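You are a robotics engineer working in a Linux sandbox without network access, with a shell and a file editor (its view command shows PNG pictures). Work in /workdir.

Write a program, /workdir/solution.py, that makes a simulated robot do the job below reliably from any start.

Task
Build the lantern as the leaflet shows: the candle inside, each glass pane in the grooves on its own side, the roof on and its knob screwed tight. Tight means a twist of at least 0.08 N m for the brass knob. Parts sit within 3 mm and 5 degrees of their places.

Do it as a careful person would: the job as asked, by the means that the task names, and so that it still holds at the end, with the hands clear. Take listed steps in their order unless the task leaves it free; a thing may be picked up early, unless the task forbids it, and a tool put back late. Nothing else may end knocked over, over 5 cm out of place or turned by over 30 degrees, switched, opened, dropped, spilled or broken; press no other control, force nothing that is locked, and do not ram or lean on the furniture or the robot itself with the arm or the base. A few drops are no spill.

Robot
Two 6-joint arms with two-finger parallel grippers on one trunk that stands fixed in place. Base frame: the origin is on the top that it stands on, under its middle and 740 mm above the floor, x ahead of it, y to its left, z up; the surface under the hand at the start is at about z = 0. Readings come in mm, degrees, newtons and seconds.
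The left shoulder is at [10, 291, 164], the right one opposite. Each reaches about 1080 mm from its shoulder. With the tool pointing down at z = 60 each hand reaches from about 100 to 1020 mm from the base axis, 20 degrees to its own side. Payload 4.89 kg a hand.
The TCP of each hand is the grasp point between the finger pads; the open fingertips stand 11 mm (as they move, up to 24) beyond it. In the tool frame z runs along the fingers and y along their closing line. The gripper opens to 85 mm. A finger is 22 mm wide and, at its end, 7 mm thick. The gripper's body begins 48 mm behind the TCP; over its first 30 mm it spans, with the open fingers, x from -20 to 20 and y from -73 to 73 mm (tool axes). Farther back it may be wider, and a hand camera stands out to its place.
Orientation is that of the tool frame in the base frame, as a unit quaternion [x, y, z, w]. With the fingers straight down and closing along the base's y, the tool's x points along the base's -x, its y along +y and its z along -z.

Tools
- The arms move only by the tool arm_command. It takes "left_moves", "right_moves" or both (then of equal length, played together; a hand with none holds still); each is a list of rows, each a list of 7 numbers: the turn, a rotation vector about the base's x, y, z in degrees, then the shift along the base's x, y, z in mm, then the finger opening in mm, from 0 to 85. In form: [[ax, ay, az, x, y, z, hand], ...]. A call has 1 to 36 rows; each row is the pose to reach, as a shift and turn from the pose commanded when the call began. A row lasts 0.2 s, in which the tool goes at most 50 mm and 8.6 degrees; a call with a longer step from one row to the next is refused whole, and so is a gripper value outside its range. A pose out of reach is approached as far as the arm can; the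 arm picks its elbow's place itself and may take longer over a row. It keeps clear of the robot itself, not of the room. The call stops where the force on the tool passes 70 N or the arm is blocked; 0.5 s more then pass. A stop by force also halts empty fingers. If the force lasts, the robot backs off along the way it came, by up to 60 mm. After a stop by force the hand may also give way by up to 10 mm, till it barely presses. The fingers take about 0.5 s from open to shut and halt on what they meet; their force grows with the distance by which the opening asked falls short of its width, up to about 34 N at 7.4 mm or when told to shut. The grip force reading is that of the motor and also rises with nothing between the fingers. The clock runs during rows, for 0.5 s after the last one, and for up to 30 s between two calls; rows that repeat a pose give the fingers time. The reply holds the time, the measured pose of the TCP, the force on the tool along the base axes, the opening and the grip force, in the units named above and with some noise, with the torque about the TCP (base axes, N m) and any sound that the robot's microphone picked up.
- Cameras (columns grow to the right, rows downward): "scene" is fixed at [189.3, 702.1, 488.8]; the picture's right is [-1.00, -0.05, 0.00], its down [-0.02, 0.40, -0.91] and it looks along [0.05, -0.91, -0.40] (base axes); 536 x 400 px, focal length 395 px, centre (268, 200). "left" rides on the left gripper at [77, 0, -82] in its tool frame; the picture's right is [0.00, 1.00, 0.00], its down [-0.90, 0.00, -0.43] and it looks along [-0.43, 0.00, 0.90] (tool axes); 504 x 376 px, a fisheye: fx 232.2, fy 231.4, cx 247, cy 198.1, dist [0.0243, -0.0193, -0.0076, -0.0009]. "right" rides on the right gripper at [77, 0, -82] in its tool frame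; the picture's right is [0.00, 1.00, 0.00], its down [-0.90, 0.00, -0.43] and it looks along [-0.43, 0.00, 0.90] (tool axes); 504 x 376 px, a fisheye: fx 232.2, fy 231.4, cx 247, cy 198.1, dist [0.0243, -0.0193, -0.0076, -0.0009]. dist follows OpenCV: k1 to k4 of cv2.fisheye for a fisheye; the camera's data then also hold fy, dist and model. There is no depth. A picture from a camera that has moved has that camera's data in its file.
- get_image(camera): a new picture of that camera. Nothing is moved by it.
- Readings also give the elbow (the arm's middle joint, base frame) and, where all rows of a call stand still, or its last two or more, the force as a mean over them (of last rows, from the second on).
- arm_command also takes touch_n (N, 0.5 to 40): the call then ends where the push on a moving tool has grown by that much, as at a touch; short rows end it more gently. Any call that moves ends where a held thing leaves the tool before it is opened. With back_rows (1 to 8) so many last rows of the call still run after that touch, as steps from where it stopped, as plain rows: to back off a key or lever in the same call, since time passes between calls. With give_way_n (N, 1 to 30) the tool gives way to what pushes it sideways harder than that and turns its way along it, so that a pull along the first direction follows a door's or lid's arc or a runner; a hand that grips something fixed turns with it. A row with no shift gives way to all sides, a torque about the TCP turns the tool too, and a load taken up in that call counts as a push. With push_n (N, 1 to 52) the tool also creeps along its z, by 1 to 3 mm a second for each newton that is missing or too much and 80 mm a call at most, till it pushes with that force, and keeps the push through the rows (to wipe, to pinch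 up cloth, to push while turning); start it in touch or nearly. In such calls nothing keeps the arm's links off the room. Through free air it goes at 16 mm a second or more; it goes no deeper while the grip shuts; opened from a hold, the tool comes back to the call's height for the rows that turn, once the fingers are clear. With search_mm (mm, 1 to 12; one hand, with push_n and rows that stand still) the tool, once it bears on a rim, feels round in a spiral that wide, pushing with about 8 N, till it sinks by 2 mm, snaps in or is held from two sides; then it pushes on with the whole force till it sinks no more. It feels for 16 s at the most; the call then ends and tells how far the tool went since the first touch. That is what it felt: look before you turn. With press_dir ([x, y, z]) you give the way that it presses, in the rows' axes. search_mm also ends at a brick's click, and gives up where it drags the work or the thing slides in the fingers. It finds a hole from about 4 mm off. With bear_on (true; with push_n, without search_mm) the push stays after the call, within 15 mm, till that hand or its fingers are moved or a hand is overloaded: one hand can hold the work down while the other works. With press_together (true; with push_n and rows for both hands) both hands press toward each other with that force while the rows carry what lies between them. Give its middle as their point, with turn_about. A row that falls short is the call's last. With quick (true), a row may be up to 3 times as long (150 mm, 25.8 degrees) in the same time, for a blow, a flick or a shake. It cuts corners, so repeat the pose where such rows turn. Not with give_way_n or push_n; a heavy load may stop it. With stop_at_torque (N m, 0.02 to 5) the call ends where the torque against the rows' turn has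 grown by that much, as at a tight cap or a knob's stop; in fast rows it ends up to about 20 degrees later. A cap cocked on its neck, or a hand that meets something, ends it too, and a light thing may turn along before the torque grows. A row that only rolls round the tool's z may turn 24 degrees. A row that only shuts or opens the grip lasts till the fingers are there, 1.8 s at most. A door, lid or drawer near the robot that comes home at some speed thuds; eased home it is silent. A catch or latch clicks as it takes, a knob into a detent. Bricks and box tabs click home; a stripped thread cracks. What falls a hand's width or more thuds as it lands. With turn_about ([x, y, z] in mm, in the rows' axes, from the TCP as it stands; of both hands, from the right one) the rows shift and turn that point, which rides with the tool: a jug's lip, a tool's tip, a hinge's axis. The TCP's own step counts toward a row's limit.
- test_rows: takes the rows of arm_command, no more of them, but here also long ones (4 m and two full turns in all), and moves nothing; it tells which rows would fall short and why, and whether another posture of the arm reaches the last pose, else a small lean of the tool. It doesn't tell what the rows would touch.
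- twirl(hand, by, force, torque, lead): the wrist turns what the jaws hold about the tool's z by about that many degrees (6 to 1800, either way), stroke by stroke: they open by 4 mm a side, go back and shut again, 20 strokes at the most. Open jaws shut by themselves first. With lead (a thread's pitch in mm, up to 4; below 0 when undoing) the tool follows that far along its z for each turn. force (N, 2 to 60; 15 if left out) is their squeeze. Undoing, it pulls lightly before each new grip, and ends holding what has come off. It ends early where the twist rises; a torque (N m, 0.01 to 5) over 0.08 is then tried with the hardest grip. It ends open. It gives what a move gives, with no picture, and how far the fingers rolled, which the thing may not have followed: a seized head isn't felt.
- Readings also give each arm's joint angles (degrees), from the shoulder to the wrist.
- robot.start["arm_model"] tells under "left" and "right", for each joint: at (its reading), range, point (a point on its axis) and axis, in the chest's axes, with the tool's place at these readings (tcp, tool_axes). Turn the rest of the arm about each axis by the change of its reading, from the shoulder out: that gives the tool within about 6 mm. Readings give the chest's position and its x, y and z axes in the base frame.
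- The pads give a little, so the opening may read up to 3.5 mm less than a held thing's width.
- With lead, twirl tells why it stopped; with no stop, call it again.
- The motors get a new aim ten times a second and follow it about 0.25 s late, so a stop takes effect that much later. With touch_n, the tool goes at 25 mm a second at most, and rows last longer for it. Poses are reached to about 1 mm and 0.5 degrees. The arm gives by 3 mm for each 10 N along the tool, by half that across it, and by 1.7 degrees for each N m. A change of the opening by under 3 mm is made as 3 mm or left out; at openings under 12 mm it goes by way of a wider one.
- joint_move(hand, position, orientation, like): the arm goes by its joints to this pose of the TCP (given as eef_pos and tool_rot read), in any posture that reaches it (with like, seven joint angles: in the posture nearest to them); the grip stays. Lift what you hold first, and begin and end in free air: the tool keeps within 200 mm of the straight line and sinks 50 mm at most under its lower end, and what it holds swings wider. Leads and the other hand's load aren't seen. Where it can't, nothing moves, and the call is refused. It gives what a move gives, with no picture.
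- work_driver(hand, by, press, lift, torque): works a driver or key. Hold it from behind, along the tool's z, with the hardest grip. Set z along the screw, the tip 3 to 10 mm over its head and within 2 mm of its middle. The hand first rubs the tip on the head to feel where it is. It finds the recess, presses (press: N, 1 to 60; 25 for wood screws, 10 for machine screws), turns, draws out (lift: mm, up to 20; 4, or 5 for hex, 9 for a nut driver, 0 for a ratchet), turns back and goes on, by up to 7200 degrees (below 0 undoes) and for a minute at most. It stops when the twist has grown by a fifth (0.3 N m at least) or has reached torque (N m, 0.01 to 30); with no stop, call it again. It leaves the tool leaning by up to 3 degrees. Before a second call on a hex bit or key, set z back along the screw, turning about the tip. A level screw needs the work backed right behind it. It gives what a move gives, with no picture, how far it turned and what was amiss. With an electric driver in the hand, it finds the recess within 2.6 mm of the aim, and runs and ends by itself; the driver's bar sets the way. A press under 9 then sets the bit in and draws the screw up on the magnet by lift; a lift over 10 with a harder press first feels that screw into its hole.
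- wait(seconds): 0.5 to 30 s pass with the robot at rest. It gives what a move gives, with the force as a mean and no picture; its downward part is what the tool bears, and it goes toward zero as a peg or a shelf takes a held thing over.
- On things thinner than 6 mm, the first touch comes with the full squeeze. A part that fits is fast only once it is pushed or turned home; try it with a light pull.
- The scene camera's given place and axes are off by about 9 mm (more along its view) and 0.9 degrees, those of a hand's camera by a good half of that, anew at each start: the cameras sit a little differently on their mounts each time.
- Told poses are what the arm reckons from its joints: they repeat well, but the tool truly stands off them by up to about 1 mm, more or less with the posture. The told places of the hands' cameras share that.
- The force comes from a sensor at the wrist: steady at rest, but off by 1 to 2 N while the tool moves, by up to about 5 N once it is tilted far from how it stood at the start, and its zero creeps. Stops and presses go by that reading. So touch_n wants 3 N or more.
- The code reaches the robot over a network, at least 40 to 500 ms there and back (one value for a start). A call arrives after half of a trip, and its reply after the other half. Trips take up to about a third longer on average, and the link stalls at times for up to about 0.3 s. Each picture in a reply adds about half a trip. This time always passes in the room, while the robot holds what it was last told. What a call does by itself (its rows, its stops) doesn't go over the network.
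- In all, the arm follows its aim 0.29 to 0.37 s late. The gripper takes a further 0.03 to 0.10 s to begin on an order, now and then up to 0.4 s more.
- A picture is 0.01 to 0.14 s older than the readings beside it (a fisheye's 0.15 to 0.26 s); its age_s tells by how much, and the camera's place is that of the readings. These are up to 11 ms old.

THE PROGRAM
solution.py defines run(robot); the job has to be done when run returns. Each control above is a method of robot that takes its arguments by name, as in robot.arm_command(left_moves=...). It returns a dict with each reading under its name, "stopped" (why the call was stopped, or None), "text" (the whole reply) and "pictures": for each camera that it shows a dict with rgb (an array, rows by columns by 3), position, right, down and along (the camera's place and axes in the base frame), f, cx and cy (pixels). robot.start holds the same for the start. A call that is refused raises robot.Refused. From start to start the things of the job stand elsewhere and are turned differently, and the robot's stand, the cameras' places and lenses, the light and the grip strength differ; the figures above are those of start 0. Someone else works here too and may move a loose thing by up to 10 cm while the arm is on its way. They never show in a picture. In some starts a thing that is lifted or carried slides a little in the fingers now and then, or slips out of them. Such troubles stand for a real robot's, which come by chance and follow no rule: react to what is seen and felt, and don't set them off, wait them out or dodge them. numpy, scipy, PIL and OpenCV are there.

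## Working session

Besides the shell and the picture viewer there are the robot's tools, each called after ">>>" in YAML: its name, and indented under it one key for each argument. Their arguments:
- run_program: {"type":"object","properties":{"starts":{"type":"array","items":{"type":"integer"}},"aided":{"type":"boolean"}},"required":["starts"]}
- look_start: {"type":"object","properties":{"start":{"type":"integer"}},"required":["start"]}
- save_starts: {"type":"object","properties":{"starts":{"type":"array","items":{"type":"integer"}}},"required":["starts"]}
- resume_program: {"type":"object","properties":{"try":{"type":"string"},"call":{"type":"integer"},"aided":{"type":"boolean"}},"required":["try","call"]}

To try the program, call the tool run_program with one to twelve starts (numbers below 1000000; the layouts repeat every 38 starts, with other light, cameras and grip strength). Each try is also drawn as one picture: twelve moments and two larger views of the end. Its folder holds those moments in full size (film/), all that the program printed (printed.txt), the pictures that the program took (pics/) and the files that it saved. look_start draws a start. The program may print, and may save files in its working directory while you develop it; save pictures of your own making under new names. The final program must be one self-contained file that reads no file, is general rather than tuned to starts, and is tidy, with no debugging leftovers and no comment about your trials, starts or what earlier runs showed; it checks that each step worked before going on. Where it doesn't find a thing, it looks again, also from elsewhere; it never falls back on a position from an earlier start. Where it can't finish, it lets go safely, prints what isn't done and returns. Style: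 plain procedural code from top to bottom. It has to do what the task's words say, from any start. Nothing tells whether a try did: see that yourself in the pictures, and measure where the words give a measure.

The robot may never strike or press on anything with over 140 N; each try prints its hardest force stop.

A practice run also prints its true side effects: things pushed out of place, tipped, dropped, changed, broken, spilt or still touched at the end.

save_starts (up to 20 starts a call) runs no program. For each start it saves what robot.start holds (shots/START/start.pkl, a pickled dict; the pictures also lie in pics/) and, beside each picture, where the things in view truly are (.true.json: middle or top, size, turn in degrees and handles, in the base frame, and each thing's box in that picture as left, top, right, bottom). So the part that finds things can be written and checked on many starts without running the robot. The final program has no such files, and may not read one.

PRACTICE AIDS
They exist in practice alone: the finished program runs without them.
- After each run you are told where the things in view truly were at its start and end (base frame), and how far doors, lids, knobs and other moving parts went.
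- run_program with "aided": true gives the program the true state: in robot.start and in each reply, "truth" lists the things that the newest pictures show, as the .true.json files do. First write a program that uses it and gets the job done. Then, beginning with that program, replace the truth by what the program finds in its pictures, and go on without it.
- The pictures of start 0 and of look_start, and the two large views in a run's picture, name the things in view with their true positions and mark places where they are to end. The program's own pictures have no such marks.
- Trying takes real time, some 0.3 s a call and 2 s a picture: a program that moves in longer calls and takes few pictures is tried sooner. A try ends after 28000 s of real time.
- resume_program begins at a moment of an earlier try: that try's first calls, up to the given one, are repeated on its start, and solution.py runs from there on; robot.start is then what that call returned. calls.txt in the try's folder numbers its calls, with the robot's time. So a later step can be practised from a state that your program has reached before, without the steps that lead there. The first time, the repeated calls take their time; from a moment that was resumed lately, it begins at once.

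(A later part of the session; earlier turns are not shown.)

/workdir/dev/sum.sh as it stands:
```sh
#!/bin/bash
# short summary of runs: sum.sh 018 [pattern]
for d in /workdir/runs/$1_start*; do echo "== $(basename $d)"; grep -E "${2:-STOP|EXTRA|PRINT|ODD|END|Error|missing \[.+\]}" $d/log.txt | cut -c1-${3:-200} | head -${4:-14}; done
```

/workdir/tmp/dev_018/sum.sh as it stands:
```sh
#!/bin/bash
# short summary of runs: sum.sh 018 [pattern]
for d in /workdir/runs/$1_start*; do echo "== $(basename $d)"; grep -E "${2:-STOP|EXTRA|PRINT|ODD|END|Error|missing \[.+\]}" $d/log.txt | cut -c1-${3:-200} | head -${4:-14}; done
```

```bash
cd /workdir; cat dev/dbg.py; cat dev/seg.sh dev/s.sh; ls runs/062_start229 | head -30; sed -n 1,5p runs/062_start229/log.txt
```

```text
# ---- dev instrumentation (not part of the final program)
import pickle, time, traceback, copy
np.set_printoptions(suppress=True, linewidth=250, precision=2)
LOG = open('log.txt', 'a'); DBG = {'n': 0, 'calls': 0, 'truth': {}, 'quiet': 0}
def log(*a):
    print(f"[{DBG['calls']}]", *a, file=LOG); LOG.flush()
def ps(p):
    return f"{np.round(p[:3,3],2)} y{yaw_of(p):.2f} l{np.round(np.degrees(p[:2,2]),2)}"
def brief(h):
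    r = state['reply']
    return f"{h[0]} t{r['time_s']} p{r[h+'_eef_pos']} F{r[h+'_wrist_force']} T{r[h+'_ft_torque']} gap {r[h+'_finger_gap']}"
def snapshot():
    return copy.deepcopy({k: v for k, v in state.items() if k not in ('robot', 'reply', 'last_fit', 'views')})
def hook(name, before=None, after=None):
    inner = globals()[name]
    def outer(*a, **k):
        if before: before(*a, **k)
        r = inner(*a, **k)
        if after: after(r, *a, **k)
        return r
    globals()[name] = outer
class Counted:
    def __init__(self, robot): self.robot = robot; self.Refused = robot.Refused; self.start = robot.start
    def __getattr__(self, k):
        def call(**a):
            DBG['calls'] += 1
            r = getattr(self.robot, k)(**a)
            if k == 'get_image': DBG['truth'] = r.get('truth')
            if r.get('stopped') and 'touch_n' not in a or r.get('stopped') and 'as was asked' not in r['stopped']: log('STOP', k, r['stopped'][:110])
            extra = {x: y for x, y in r.items() if not x.startswith(('left', 'right', 'chest', 'time', 'truth', 'pictures', 'text', 'stopped', 'taken'))}
            if extra: log('EXTRA', k, extra)
            return r
        return call
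def after_look(v, hand):
    DBG['n'] += 1; v['id'] = DBG['n']; v['hand'] = hand; v['truth'] = DBG['truth']
    pickle.dump({**v, 'state': snapshot()}, open(f"v{DBG['n']:03d}.pkl", 'wb'))
hook('look', after=after_look)
TN = {'base': 'lantern base', 'candle': 'battery candle', 'knob': 'brass knob', 'roof': 'copper roof', 'post': 'grooved post', 'pane': 'glass pane'}
def versus(name, pose, views):
    T = [t for v in views for t in (v.get('truth') or []) if t['name'] == TN.get(kind(name))]
    if not T: return ''
    c = apply(pose, UP * {'base': 15, 'candle': 17, 'knob': 13, 'roof': 32, 'post': 65, 'pane': 54}[kind(name)])
    t = min(T[::-1], key=lambda t: np.linalg.norm(c - t['centre']))
    return f"| err {np.round(c - t['centre'], 1)} yaw {wrap(yaw_of(pose) - t['yaw'], 90) if name not in ('candle', 'knob') else 0:.1f} tilt {t['tilt']}"
def after_fit(r, views, name, pose, spread, *a, **k):
    if not DBG['quiet']:
        d = np.linalg.inv(pose) @ r[0]
        log(f"  fit {name} v{[v.get('id') for v in views]} s{spread[0]} q{r[1]} d{np.round(d[:3,3],2)} r{np.round(turn_of(d[:3,:3]),2)} {ps(r[0])}", versus(name, r[0], views))
hook('fit_edges', after=after_fit)
def quiet(*a, **k): DBG['quiet'] += 1
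def after_refine(r, name, pose, views):
    DBG['quiet'] -= 1; log(f"  found {name} score {DBG['score']:.2f} moved {gap_between(pose, r[0])[0]:.1f} q{r[1].mean():.2f} {ps(r[0])}", versus(name, r[0], views))
hook('refine', quiet, after_refine)
hook('best_match', after=lambda r, *a, **k: DBG.update(score=r[1]))
hook('calibrate', after=lambda r, v: log('cal', *r))
hook('find_all', before=lambda views: log('FIND', [v.get('id') for v in views]), after=lambda r, v: log('missing', [n for n in (*PARTS, 'leaflet') if n not in state['things']]))
def before_take(name):
    log('TAKE', name, f"cpu {time.process_time():.0f}"); pickle.dump(snapshot(), open(f"state{DBG['calls']}.pkl", 'wb'))
hook('take', before_take)
hook('put', lambda h: log('PUT', h, 'grip', ps(state[h]['held']['grip'])))
hook('weight_on', after=lambda r, h: log('  weight', round(r, 2)))
hook('shows', after=lambda r, name, pose, view: log('  shows', name, r, kind(name) == 'pane' and votes([view], apply(pose, lattice([-28, -14, 0, 14, 28], [0], [40, 70, 98]))[None], blocks(state['things'], [name]))[..., COLOURS.index(name)].mean()))
hook('best_grip', after=lambda r, name, places: name != 'red' and log('  plan', name, round(r[0], 1), r[1], f'lean {lean_of(r[2]):.0f}'))
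hook('groove_evidence', after=lambda r, *a: log('  grooves', r.ravel()))
def after_sink(r, h, name, seat, poses):
    part = tool_pose(h) @ np.linalg.inv(state[h]['held']['grip']); d = (part - seat)[:3, 3] @ tool_pose(h)[:3, :3]
    log(f"  peck {name} off {np.round(d[:2],1)} -> above {r:.1f}", brief(h))
hook('sink', after=after_sink)
def after_ends(r, view, name, pose, about, spread):
    d = np.linalg.inv(about) @ r @ np.linalg.inv(pose) @ about
    log(f"  ends {name} v{view['id']} d{np.round(d[[0,2],3],1)} pitch {turn_of(d[:3,:3])[1]:.1f}", versus(name, r, [view]))
hook('fit_ends', after=after_ends)
hook('spot_fallen', after=lambda r, name, views: log('SPOT', name, np.round(r[0][:3, 3]), f'yaw {yaw_of(r[0]):.0f} score {r[1]:.2f}'))
hook('search_pose', after=lambda r, name, views, spot: log('  search', name, [v['id'] for v in views], np.round(waist_of(name, r)[:3, 3], 1), f'tilt {tilt_of(r):.1f}', versus(name, r, views)))
hook('right_way_up', before=lambda name, pose, views: name not in ('roof', 'knob') and log('  top', np.round(ends_evidence(name, pose, views) if kind(name) == 'post' else [top_evidence(name, pose, v) for v in views], 2)))
hook('pick_up', before=lambda name, pose, views: log('PICK', name, f'tilt {tilt_of(pose):.1f}'), after=lambda r, *a: log('  picked', r, brief(state['hand'])))
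hook('push_free', before=lambda name, pose: log('DRAG', name), after=lambda r, *a: log('  dragged', brief(state['hand'])))
hook('turn_over', before=lambda pose: log('TURN', f'tilt {tilt_of(pose):.1f}'), after=lambda r, *a: log('  turned', r, brief(state['hand'])))
hook('set_down', before=lambda h: log('  set down', brief(h), f"lean {lean_of(state[h]['aim']):.0f} to", ps(state[h]['held']['from'])))
def before_over(h):
    log('HAND OVER', brief(h), ps(state[h]['held']['grip'])); pickle.dump(snapshot(), open(f"state{DBG['calls']}.pkl", 'wb'))
hook('hand_over', before_over, lambda r, h: log('  handed', brief(OTHER[h])))
hook('recover', lambda name: pickle.dump({**snapshot(), 'views': state['views']}, open(f"state{DBG['calls']}.pkl", 'wb')))
def print(*a, **k):
    if k: return __builtins__['print'](*a, **k) if isinstance(__builtins__, dict) else __builtins__.print(*a, **k)
    log('PRINT', *a)
    import sys
    if sys.exc_info()[0] not in (None, Trouble): log('Error', traceback.format_exc())
def before_stock(*a):
    h = state['hand']; held = state[h]['held']
    log('STOCK', brief(h), held and held['name'])
hook('take_stock', before_stock)
def after_overview(views, hand, *a):
    if DBG['n'] > 16:
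        T = {(t['name'], tuple(t['centre'])): t for v in views for t in v['truth'] or []}
        for t in T.values():
            if 'holder' not in t['name'] and 'leaf' not in t['name'] and (t['tilt'] > 4 or t['foot_top_z'][0] < 2 and t['name'] in ('grooved post', 'glass pane')): log('  ODD', t)
hook('overview', after=after_overview)
_run = run
def run(robot):
    try: _run(Counted(robot)); log('END ok', state['reply']['time_s'], f"cpu {time.process_time():.0f}")
    except Exception: log('END crash', traceback.format_exc())
hook('sound', lambda h: log('SOUND', ps(state[h]['held']['grip'])), lambda r, h: log('  sounded', ps(state[h]['held']['grip']), brief(h)))
#!/bin/bash
# seg.sh RUN START fromcall tocall [width]
awk -v a=$3 -v b=$4 '{n=substr($1,2)+0; if(n>=a&&n<=b)print}' /workdir/runs/$1_start$2/log.txt | grep -vE "${X:-found |FIND|STOCK|weight|ODD|plan |  fit base|missing}" | sed -E 's/ +/ /g; s/ T\[[^]]*\]//' | cut -c1-${5:-175}
#!/bin/bash
/workdir/dev/sum.sh $1 "STOP arm|PRINT |ODD|crash|Error|missing \[.+\]" ${2:-150} ${3:-12} | grep -v "head pan" | sed 's/PRINT The lantern is built and its knob is tight./OK/' | tr '\n' '~' | sed -E 's/~\[([0-9]+)\] OK/ OK@\1/g' | tr '~' '\n'
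calls.txt
film
film.png
log.txt
pics
printed.txt
solution.py
state105.pkl
state1235.pkl
state1297.pkl
state1359.pkl
state141.pkl
state1426.pkl
state1489.pkl
state1552.pkl
state1613.pkl
state1678.pkl
state1740.pkl
state175.pkl
state215.pkl
state268.pkl
state308.pkl
state352.pkl
state404.pkl
state418.pkl
state461.pkl
state504.pkl
state557.pkl
state618.pkl
state68.pkl
[18] cal [-4.18  4.08 14.12 -0.25  0.4  -0.28  0.2   0.71  0.24 -0.12  0.08 -0.03] 765
[34] cal [ 0.39  0.89  0.54 -0.02 -0.06  0.15  0.24  0.28 -0.15 -0.29  0.14  0.06] 658
[68] FIND [1, 2, 3, 4, 5, 6, 7, 8, 9, 10, 11, 12, 13, 14, 15, 16, 17, 18]
[68]   found base score 0.79 moved 1.2 q1.00 [231.35 -83.05   0.  ] y60.31 l[0. 0.] | err [ 0.4 -0.   0. ] yaw 0.3 tilt 0
[68]   found roof score 0.95 moved 3.7 q0.85 [ 240.28 -268.28    0.  ] y56.51 l[0. 0.] | err [ 0.3 -0.3  0. ] yaw 0.5 tilt 0
```

```bash
cd /workdir; cat dev/fit.py dev/fallen.py
```

```text
# ---------------------------------------------------------------- fitting a thing's edges to pictures

def box(x, y, low, high):
    return lattice([-x, x], [-y, y], [low, high])


def turned_body(*profile):
    return np.concatenate([ring(radius, z, 36) for radius, z in profile])


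BODIES = {"post": np.r_[box(8, 8, 2.5, 130), box(5.5, 5.5, 0, 1)], "pane": box(41, 1.5, 0, 108), "roof": box(60, 60, 0, 13),
          "candle": turned_body((19, 0), (19, 16)),
          "knob": turned_body((7.5, 0), (11, 9.5), (12.8, 13), (12.8, 18), (11.8, 22), (9.5, 25), (6, 26))}
HOLDER_TOP = {"post": 22, "pane": 20}
ENDS = {"post": (8, 2.5, 130, (-6, -4.5, 4.5, 6)), "pane": (41, 0, 108, (-0.6, 0, 0.6))}


def edge_points(corners, centre, pitch=0.75):
    """Points along a closed polygon; each row is the point, the edge's direction and its outer side."""
    rows = []
    for a, b in zip(corners, np.roll(corners, -1, 0)):
        count = max(1, int(np.linalg.norm(b - a) / pitch))
        points = a + (b - a) * ((np.arange(count) + 0.5) / count)[:, None]
        rows.append(np.stack(np.broadcast_arrays(points, (b - a) / np.linalg.norm(b - a), points - centre), 1))
    return np.concatenate(rows)


def outline(body, eye):
    """Silhouette of a convex body as seen from the eye."""
    centre = body.mean(0)
    axes = np.linalg.svd((centre - eye)[None])[2]
    local = (body - eye) @ axes.T
    hull = cv2.convexHull((local[:, 1:] / local[:, :1]).astype(np.float32), returnPoints=False)[:, 0]
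    return edge_points(body[hull], centre)


def free_sockets():
    return [socket for socket in SOCKETS if not any(np.allclose(socket, place) for place in state["built"].values())]


def in_holder(pose):
    return 3 < pose[2, 3] < 9 and lean_of(pose) < 10


def body_of(name, pose):
    """The points that span a thing, less the foot that a holder hides; of a lying post, those of its lit upper face."""
    body = BODIES[kind(name)].copy()
    if kind(name) == "post" and lean_of(pose) > 40:
        return body[body[:, 1] > 0]
    if kind(name) in ("post", "pane") and in_holder(pose):
        body[:, 2] = np.maximum(body[:, 2], HOLDER_TOP[kind(name)] - pose[2, 3])
    return body


def edges_of(name, pose, eye):
    """Edges of a thing that show from the eye, in its own frame; the lantern's are those of its upper parts."""
    eye = apply(np.linalg.inv(pose), eye)
    if name != "base":
        return outline(body_of(name, pose), eye)
    tops = ["roof"] if "roof" in state["built"] else [post for post in POSTS if post in state["built"]]
    return np.concatenate([outline(apply(state["built"][top], body_of(top, state["built"][top])), eye) for top in tops] +
                          [edge_points(apply(socket, ring(11.67, 18, 4, 45)), apply(socket, 18 * UP))
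                           for socket in free_sockets()])


def lantern_at(pose):
    return {"base": pose, **{name: pose @ place for name, place in state["built"].items()}}


def screens_for(name, pose, view):
    """Blocks that may hide a thing which stands at the pose."""
    if name == "base":
        return blocks({**state["things"], **view["load"], **lantern_at(pose)})
    return blocks({**state["things"], **view["load"]}, [name]) + blocks({name: pose})[1:]


def shade_of(name, pose, view):
    """A picture in which the thing is darker than what lies around it."""
    rgb = view["rgb"].astype(np.float32)
    if kind(name) == "post" and lean_of(pose) > 40:
        return np.log(rgb + 6) @ np.float32([-1, 2, -1])
    if name == "roof" or name == "base" and "roof" in state["built"]:
        return -np.log((rgb[..., 0] + 6) / (rgb[..., 1] + 6)) - 0.2 * np.log(rgb.mean(2) + 6)
    if kind(name) in ("base", "post"):
        return rgb.max(2) / np.percentile(rgb.max(2), 75)
    if name == "candle":
        return -0.5 * rgb[..., 2] / np.percentile(rgb[..., 2], 75)
    channel, sign = {"red": (0, -1), "green": (0, 1), "blue": (2, -1), "yellow": (2, 1), "knob": (2, 1)}[name]
    return sign * np.log((rgb[..., channel] + 20) / (rgb[..., 1] + 20))


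def find_edges(view, shade, edges, reach):
    """For each model point, the nearby pixel at which the shade rises most toward the outer side."""
    pixels = project(view, edges[:, 0])
    along = project(view, edges[:, 0] + 0.1 * edges[:, 1]) - pixels
    along /= np.linalg.norm(along, axis=1)[:, None] + 1e-9
    normal = along[:, ::-1] * [1, -1]
    normal *= np.sign(((project(view, edges[:, 0] + 0.01 * edges[:, 2]) - pixels) * normal).sum(1))[:, None]
    offsets = np.arange(-reach - 1, reach + 1.01, 0.25)
    spots = pixels[:, None] + offsets[None, :, None] * normal[:, None]
    profile = sum(sample(shade, spots + k * along[:, None], cv2.INTER_CUBIC) for k in (-0.8, 0, 0.8)) / 3
    rise = cv2.GaussianBlur(profile[:, 4:] - profile[:, :-4], (9, 1), 1.5)
    offsets = offsets[2:-2]
    best = np.argmax((rise * (1 - 0.4 * (offsets / (reach + 1)) ** 2))[:, 1:-1], 1) + 1
    before, peak, after = (rise[np.arange(len(best)), best + k] for k in (-1, 0, 1))
    bend = np.minimum(before - 2 * peak + after, -1e-9)
    found = offsets[best] + 0.25 * np.clip((before - after) / (2 * bend), -2, 2)
    return pixels + normal * found[:, None], normal, (peak > 0.03) & (np.abs(found) < reach)


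def fit_edges(views, name, pose, spread, reaches=(5, 2.5, 1.5), about=None):
    """Pose at which a thing's edges lie on the pictured ones, and for each view the share of its edges that do.

    spread tells how far it may be off along and about its own axes, or those of the frame about.
    """
    spread, about = vec(*spread), pose if about is None else about
    free = np.flatnonzero(spread)
    shades = [shade_of(name, pose, view) for view in views]

    def posed(values):
        full = np.zeros(6)
        full[free] = values[:-1]
        return moved(pose, about, full[:3], full[3:])

    def distances(values):
        return [((project(view, apply(posed(values), points)) - pixels) * normal).sum(1) + values[-1]
                for view, points, pixels, normal in seen]

    def misfit(values):
        apart = np.concatenate(distances(values)) / scatter
        return np.r_[np.sign(apart) * np.sqrt(np.log1p(apart ** 2) * 20 / len(apart)), values / np.r_[spread[free], 0.3]]

    values = np.zeros(len(free) + 1)
    for reach in reaches:
        seen, totals, now, scatter = [], [], posed(values), reach / 4
        for view, shade in zip(views, shades):
            edges = edges_of(name, now, view["pose"][:3, 3])
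            points = apply(now, edges[:, 0])
            chosen = np.unique(np.round(project(view, points)), axis=0, return_index=True)[1]
            edges = edges[chosen[unhidden(view, points[chosen], screens_for(name, now, view))]]
            if len(edges):
                placed = edges @ now[:3, :3].T + [now[:3, 3], np.zeros(3), np.zeros(3)]
                pixels, normal, good = find_edges(view, shade, placed, reach)
                seen.append((view, edges[good, 0], pixels[good], normal[good]))
                totals.append(len(edges))
        if sum(len(entry[1]) for entry in seen) < 15:
            return pose, np.zeros(1)
        values = least_squares(misfit, values, max_nfev=15).x
    return posed(values), np.array([(np.abs(apart) < 0.8).sum() for apart in distances(values)]) / np.maximum(totals, 15)


def colour_steps(view, points, offsets):
    """How sharply the colour changes down the picture through the points, where it does not do so beside them."""
    light, pixels = np.log(view["rgb"].astype(np.float32) + 20), project(view, points)
    beside = np.array([pixels[np.argmin(pixels[:, 0])] - [9, 0], pixels[np.argmax(pixels[:, 0])] + [9, 0]])
    profiles = [sample(light, line[:, None] + offsets[:, None] * [0, 1], cv2.INTER_CUBIC).mean(0) for line in (pixels, beside)]
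    inner, outer = (cv2.GaussianBlur(np.gradient(profile, offsets, axis=0), (1, 21), 3) for profile in profiles)
    steps = np.minimum(np.linalg.norm(inner, axis=1), np.linalg.norm(inner - outer, axis=1))
    return np.sqrt(steps / (steps.max() + 0.02))


def fit_ends(view, name, pose, about, spread):
    """Pose of a long part that the hand's camera sees end-on, from the three corners that show.

    spread tells how far it may be off along x and z and about y of the frame about.
    """
    half, foot, top, across = ENDS[kind(name)]
    foot = max(foot, body_of(name, pose)[:, 2].min())
    facing = pose @ standing([0, 0, 0], 90 * round(heading(apply(np.linalg.inv(pose), view["pose"][:3, 3])) / 90))
    trials = lattice(np.linspace(-2.5, 2.5, 15), np.linspace(-4.8, 0.2, 76), np.linspace(-2.5, 2.5, 61)) * spread
    sine, cosine = np.sin(np.radians(trials[:, 2])), np.cos(np.radians(trials[:, 2]))
    score = np.exp(-(trials[:, 1:] / [1.5, 0.7]) ** 2) @ [0.05, 0.4] - np.abs(trials / spread) ** [2, 1, 2] @ [0.08, 0.1, 0.08]
    offsets = np.arange(-70, 70, 0.25)
    for x, z, weight, blur in ((half, foot, 1.7, 0.1), (half, top, 1, 7), (-half, top, 1, 7)):
        a, b, c = apply(np.linalg.inv(about) @ facing, [x, 0, z])
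        corners = np.stack([trials[:, 0] + a * cosine + c * sine, b + 0 * sine, trials[:, 1] + c * cosine - a * sine], 1)
        rows = (project(view, apply(about, corners)) - project(view, apply(about, [a, b, c])))[:, 1]
        steps = gaussian_filter1d(colour_steps(view, apply(facing, lattice([x], across, [z])), offsets), blur)
        score += weight * np.interp(rows, offsets, steps, 0, 0)
    x, z, pitch = trials[np.argmax(score)]
    return moved(pose, about, [x, 0, z], [0, pitch, 0])


def groove_evidence(views, pose):
    """For each side of a post, how strongly the pictures show a groove in its top and one along its face."""
    evidence = np.zeros((2, 4))
    for view in views:
        light = np.log(view["rgb"].astype(np.float32).mean(2) + 6)
        for side in range(4):
            face = pose @ standing([0, 0, 0], 90 * side)
            eye = apply(np.linalg.inv(face), view["pose"][:3, 3])
            lines = [lattice([5, 6, 7], [0], [130])]
            if eye[0] > 40:
                lines.append(lattice([8], [0], np.arange(80, 128, 4)))
            for where, line in enumerate(lines):
                points = apply(face, line + lattice([0], [0, -5, 5], [0])[:, None])
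                seen = unhidden(view, points[0], blocks(state["things"]))
                middle, left, right = sample(light, project(view, points))
                if seen.any():
                    evidence[where, side] += np.minimum(np.abs(middle - left), np.abs(middle - right))[seen].mean()
    return evidence


def turn_to_grooves(views, pose):
    """A post's pose, turned so that its two grooves face along its own x and y."""
    notches, furrows = groove_evidence(views, pose)
    if not in_holder(pose) and np.sort(notches)[2:].sum() < 0.55:
        raise Trouble("a post has no grooves at its upper end")
    lead = notches + furrows - np.roll(notches + furrows, 2)
    sureness = np.minimum(lead, np.roll(lead, -1))
    if sureness.max() < 0.05:
        raise Trouble("cannot tell where a post's grooves are")
    return pose @ standing([0, 0, 0], 90 * np.argmax(sureness))

# ---------------------------------------------------------------- finding a part that has fallen

COLOUR_OF = {"candle": "white", "post": "walnut", "roof": "copper", "knob": "brass"}
WAIST = {"candle": 8, "post": 65, "pane": 54, "roof": 41, "knob": 15.5}
PIECES = {"post": [BODIES["post"]], "pane": [BODIES["pane"]], "candle": [BODIES["candle"][::3]],
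          "roof": [np.r_[BODIES["roof"], ring(14, 30)], np.r_[ring(14, 30), ring(14, 52)]],
          "knob": [np.r_[ring(6.7, 0, 12), ring(6.7, 10, 12)], np.r_[ring(6.7, 6.5, 12), BODIES["knob"][36::3]]]}


def waist_of(name, pose):
    return pose @ frame(UP * WAIST[kind(name)])


def tilt_of(pose):
    return float(np.degrees(np.arccos(np.clip(pose[2, 2], -1, 1))))


def rolled_level(name, pose):
    """The pose of a lying part, turned about its own axis till its x is level and its y points up."""
    axes = spin(heading(pose[:3, 2]) + 90) @ turn([tilt_of(pose), 0, 0])
    return frame(waist_of(name, pose)[:3, 3], axes) @ frame(-UP * WAIST[kind(name)])


def spot_fallen(name, views):
    """Where the part's colour shows, for a post also the way in which it lies, and how well it shows."""
    if kind(name) == "post":
        lines = [np.linspace([-half, 0, low], [half, 0, high], 5)
                 for half, low, high in ((54, 14, 14), (54, 38, 38), (54, 14, 46), (44, 22, 86), (30, 22, 118))]
        shapes = [(line, np.r_[line[::2] + [0, 26, 0], line[::2] - [0, 26, 0]], range(0, 360 if np.ptp(line[:, 2]) else 180, 6))
                  for line in lines]
    else:
        radius = {"pane": 34, "roof": 45, "candle": 10, "knob": 6}[kind(name)]
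        shapes = [(ring(radius, z), ring(2 * radius + 12, z), [0]) for z in (14, 30)]
    if kind(name) == "pane":
        shapes.append((lattice([-33, 0, 33], [0], [30, 70]), lattice([-75, 75], [0], [50]), range(0, 180, 10)))
    colour = COLOUR_OF.get(kind(name), name)
    grid = survey_grid(views, vec(340, -20, 0), vec(380, 640), 4, blocks(state["things"], [name]))
    matches = [(*best_match(grid, [(colour, 1, inner), (colour, -0.7, outer)], yaws, robot_places()), inner[:, 2].mean())
               for inner, outer, yaws in shapes]
    pose, score, height = max(matches, key=lambda match: match[1])
    return at_level(pose, height), score


def paint(canvas, view, pieces, pose, value):
    """Fill the silhouettes of convex pieces."""
    for piece in pieces:
        pixels = np.round(8 * project(view, apply(pose, piece))).astype(np.int32)
        cv2.fillConvexPoly(canvas, cv2.convexHull(pixels), value, shift=3)
    return canvas


def gain_map(name, view):
    """For each pixel, what speaks for or against the part being there; nothing does where other parts are."""
    likeness = colour_maps(view)[..., COLOURS.index(COLOUR_OF.get(kind(name), name))]
    pixels = np.dstack(np.indices(likeness.shape)[::-1])
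    gain = ((likeness - 0.4) * unhidden(view, on_level(view, pixels, 10), STAND)).astype(np.float32)
    for other, pose in state["things"].items():
        if other in PARTS and other != name:
            paint(gain, view, PIECES[kind(other)], pose, 0)
    return gain


def search_pose(name, views, spot):
    """The pose near the spot in which the part covers most of its colour, by drawing ever closer guesses."""
    random, gains = np.random.default_rng(0), [gain_map(name, view) for view in views]
    scatter = np.ptp(np.concatenate(PIECES[kind(name)]), axis=0).max() / 20

    def rated(pose):
        if kind(name) == "post" and lean_of(pose) > 40:
            pose = rolled_level(name, pose)
        lowest = apply(pose, np.concatenate(PIECES[kind(name)]))[:, 2].min()
        pose = shifted(pose, UP * (-lowest if lowest < 12 else 21 - lowest if lowest < 32 else 0))
        pieces = [body_of(name, pose)] if kind(name) == "post" else PIECES[kind(name)]
        masks = [paint(np.zeros(gain.shape, np.uint8), view, pieces, pose, 1) for view, gain in zip(views, gains)]
        return sum(cv2.mean(gain, mask)[0] * cv2.countNonZero(mask) for gain, mask in zip(gains, masks)), pose

    turns = [*Rotation.random(300, random).as_matrix(), *(turn(random.normal(0, 8, 3)) for _ in range(30)),
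             *(turn(random.normal(0, 8, 3)) @ turn([0, 90, 0]) @ spin(90) for _ in range(70))]
    guesses = [rated(spot @ frame(random.normal(0, scatter, 3), axes) @ frame(-UP * WAIST[kind(name)])) for axes in turns]
    for size in np.geomspace(1, 0.05, 14):
        guesses = sorted(guesses, key=lambda guess: -guess[0])[:12]
        guesses += [rated(moved(pose, waist_of(name, pose), random.normal(0, 1.6 * scatter * size, 3), random.normal(0, 25 * size, 3)))
                    for _, pose in guesses for _ in range(14)]
    return max(guesses, key=lambda guess: guess[0])[1]


def groove_line(name, face, view, heights):
    """Along the face of a post that looks along x: above zero where the view shows a groove, below where it shows none."""
    strip = apply(face, lattice([8], np.linspace(-6, 6, 25), heights).reshape(25, -1, 3))
    eye = apply(np.linalg.inv(face), view["pose"][:3, 3])
    seen = unhidden(view, strip[12], blocks(state["things"], [name]))
    if eye[0] < 0.6 * abs(eye[1]) or seen[50:-50].sum() < 25:
        return 0 * heights
    light = gaussian_filter1d(sample(np.log(view["rgb"].astype(np.float32).mean(2) + 6), project(view, strip)), 1.5)
    line = (np.minimum(light[:-12], light[12:]) - light[6:-6]).max(0)
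    depth = np.median(line[50:-50][seen[50:-50]])
    return (np.clip(line, 0, depth) - depth / 2) * seen * (depth > 0.17)


def ends_evidence(name, pose, views):
    """How much speaks for a post's top being where the pose has it, and how far along itself the post has to shift.

    Its grooves run out at its top and end short of its foot.
    """
    heights = np.arange(-30, 161)
    groove = sum(groove_line(name, pose @ standing([0, 0, 0], yaw), view, heights) for view in views for yaw in range(0, 360, 90))
    line = apply(pose, lattice([-5, 5], [8], heights)).reshape(2, -1, 3)
    wood = votes(views, line, blocks(state["things"], [name]))[..., COLOURS.index("walnut")].mean(0)
    wood -= np.median(wood) / 2
    matches = [max((groove[first + k:first + k + 113].sum() + wood[30 + k:160 + k].sum() - 0.01 * k * k, k) for k in range(-15, 16))
               for first in (47, 30)]
    return (matches[0][0] - matches[1][0]) / 8, max(matches)[1]


def top_evidence(name, pose, view):
    """How much the view speaks for the part's top being where the pose has it.

    A pane has its white blossom above the middle; a candle has its amber flame in the middle of its top.
    """
    if kind(name) == "pane":
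        points = [apply(pose, lattice(range(-12, 13, 4), [0], heights)) for heights in (range(62, 75, 3), range(34, 47, 3))]
        upper, lower = votes([view], np.array(points), [])[..., COLOURS.index("white")].mean(1)
        return upper - lower
    eye = apply(np.linalg.inv(pose), view["pose"][:3, 3])
    facing = np.round(eye[2] / np.linalg.norm(eye))
    warmth = np.log(view["rgb"].astype(np.float32) + 10) @ np.float32([1, 0, -1])
    middle, rim = sample(warmth, project(view, apply(pose, [ring(radius, 16 * (facing > 0)) for radius in (1.5, 12)])))
    return (np.median(middle) - np.median(rim) - 0.3) * facing


def hole_depth(pose, view):
    """How much darker than its rim the middle of a standing knob is from above, as it is with the thread up."""
    top = standing(waist_of("knob", pose)[:3, 3])
    light = np.log(view["rgb"].astype(np.float32).mean(2) + 10)
    middle, rim = sample(light, project(view, apply(top, [ring(1.5, 15), ring(5.5, 15)])))
    return np.median(rim) - np.median(middle)


def right_way_up(name, pose, views):
    """The pose, turned end over end if the pictures say so; None if they do not tell top from foot."""
    if name == "roof":
        return pose
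    if kind(name) == "post":
        evidence, shift = ends_evidence(name, pose, views)
        pose = pose @ frame(shift * UP)
    else:
        evidence = sum(top_evidence(name, pose, view) for view in views)
    if abs(evidence) < 0.3:
        return None
    return pose if evidence > 0 else moved(pose, waist_of(name, pose), [0, 0, 0], [0, 180, 0])


def side_look(hand, name, direction, view):
    """A pose of the tool, as low as may be, from which its camera sees the whole part from that direction."""
    pose = state["things"][name]
    middle, ends = waist_of(name, pose)[:3, 3], apply(pose, lattice([-6, 6], [0], np.linspace(0, 2 * WAIST[kind(name)], 7)))
    for height, slant, aside, yaw in lattice((60, 95, 130, 190), (0.9, 0.6), (0, 25, -25), (0, 85, -85, 45, -45)):
        eye = middle + spin(direction) @ vec(slant * (height + 70), aside, 0)
        goal = pointing_down(at_height(eye, height), direction + 180 + yaw) @ frame([-CAMERA_AT[0], 0, 0])
        seen = {**view, "pose": goal @ np.linalg.inv(view["tool"]) @ view["pose"], "tool": goal}
        if unhidden(seen, ends, blocks(state["things"], [name])).all():
            if clearance(hand, [shifted(goal, rise * UP) for rise in (0, 40, 80, 130)], 85).min() > 10:
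                return goal
    return None


def examine(name, spot):
    """Look at the spot from above and from two sides; returns the part's pose, how well it fits, and the views."""
    rounds = [[pointing_down(at_height(spot[:3, 3] + offset, 195), yaw) for yaw in (0, 60, -60, 120, -120)]
              for offset in ring(70, 0, 3)]
    hand = state["hand"] = max(HANDS, key=lambda hand: sum(min(clearance(hand, poses, 85).max(), 60) for poses in rounds))
    views = []
    for poses in rounds:
        if clearance(hand, poses, 85).max() > 0:
            travel(hand, roomiest(hand, poses), gap=85)
            views.append(look(hand))
    if not views:
        raise Trouble(f"no arm can get at the {name}")
    pose = state["things"][name] = search_pose(name, views, spot)
    spot = standing(waist_of(name, pose)[:3, 3], heading(pose[:3, 2]))
    for side in {"candle": (0, 180), "knob": (90, 210, 330)}.get(name, (90, -90)):
        goal = side_look(hand, name, yaw_of(spot) + side, views[0])
        if goal is not None:
            travel(hand, goal)
            views.append(look(hand))
    pose = search_pose(name, views, spot)
    spread = (3, 3, 3, 5, 5, 5 * (kind(name) in ("pane", "roof") or lean_of(pose) < 40))
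    return *fit_edges(views, name, pose, spread, (4, 2.5, 1.5), waist_of(name, pose)), views
```

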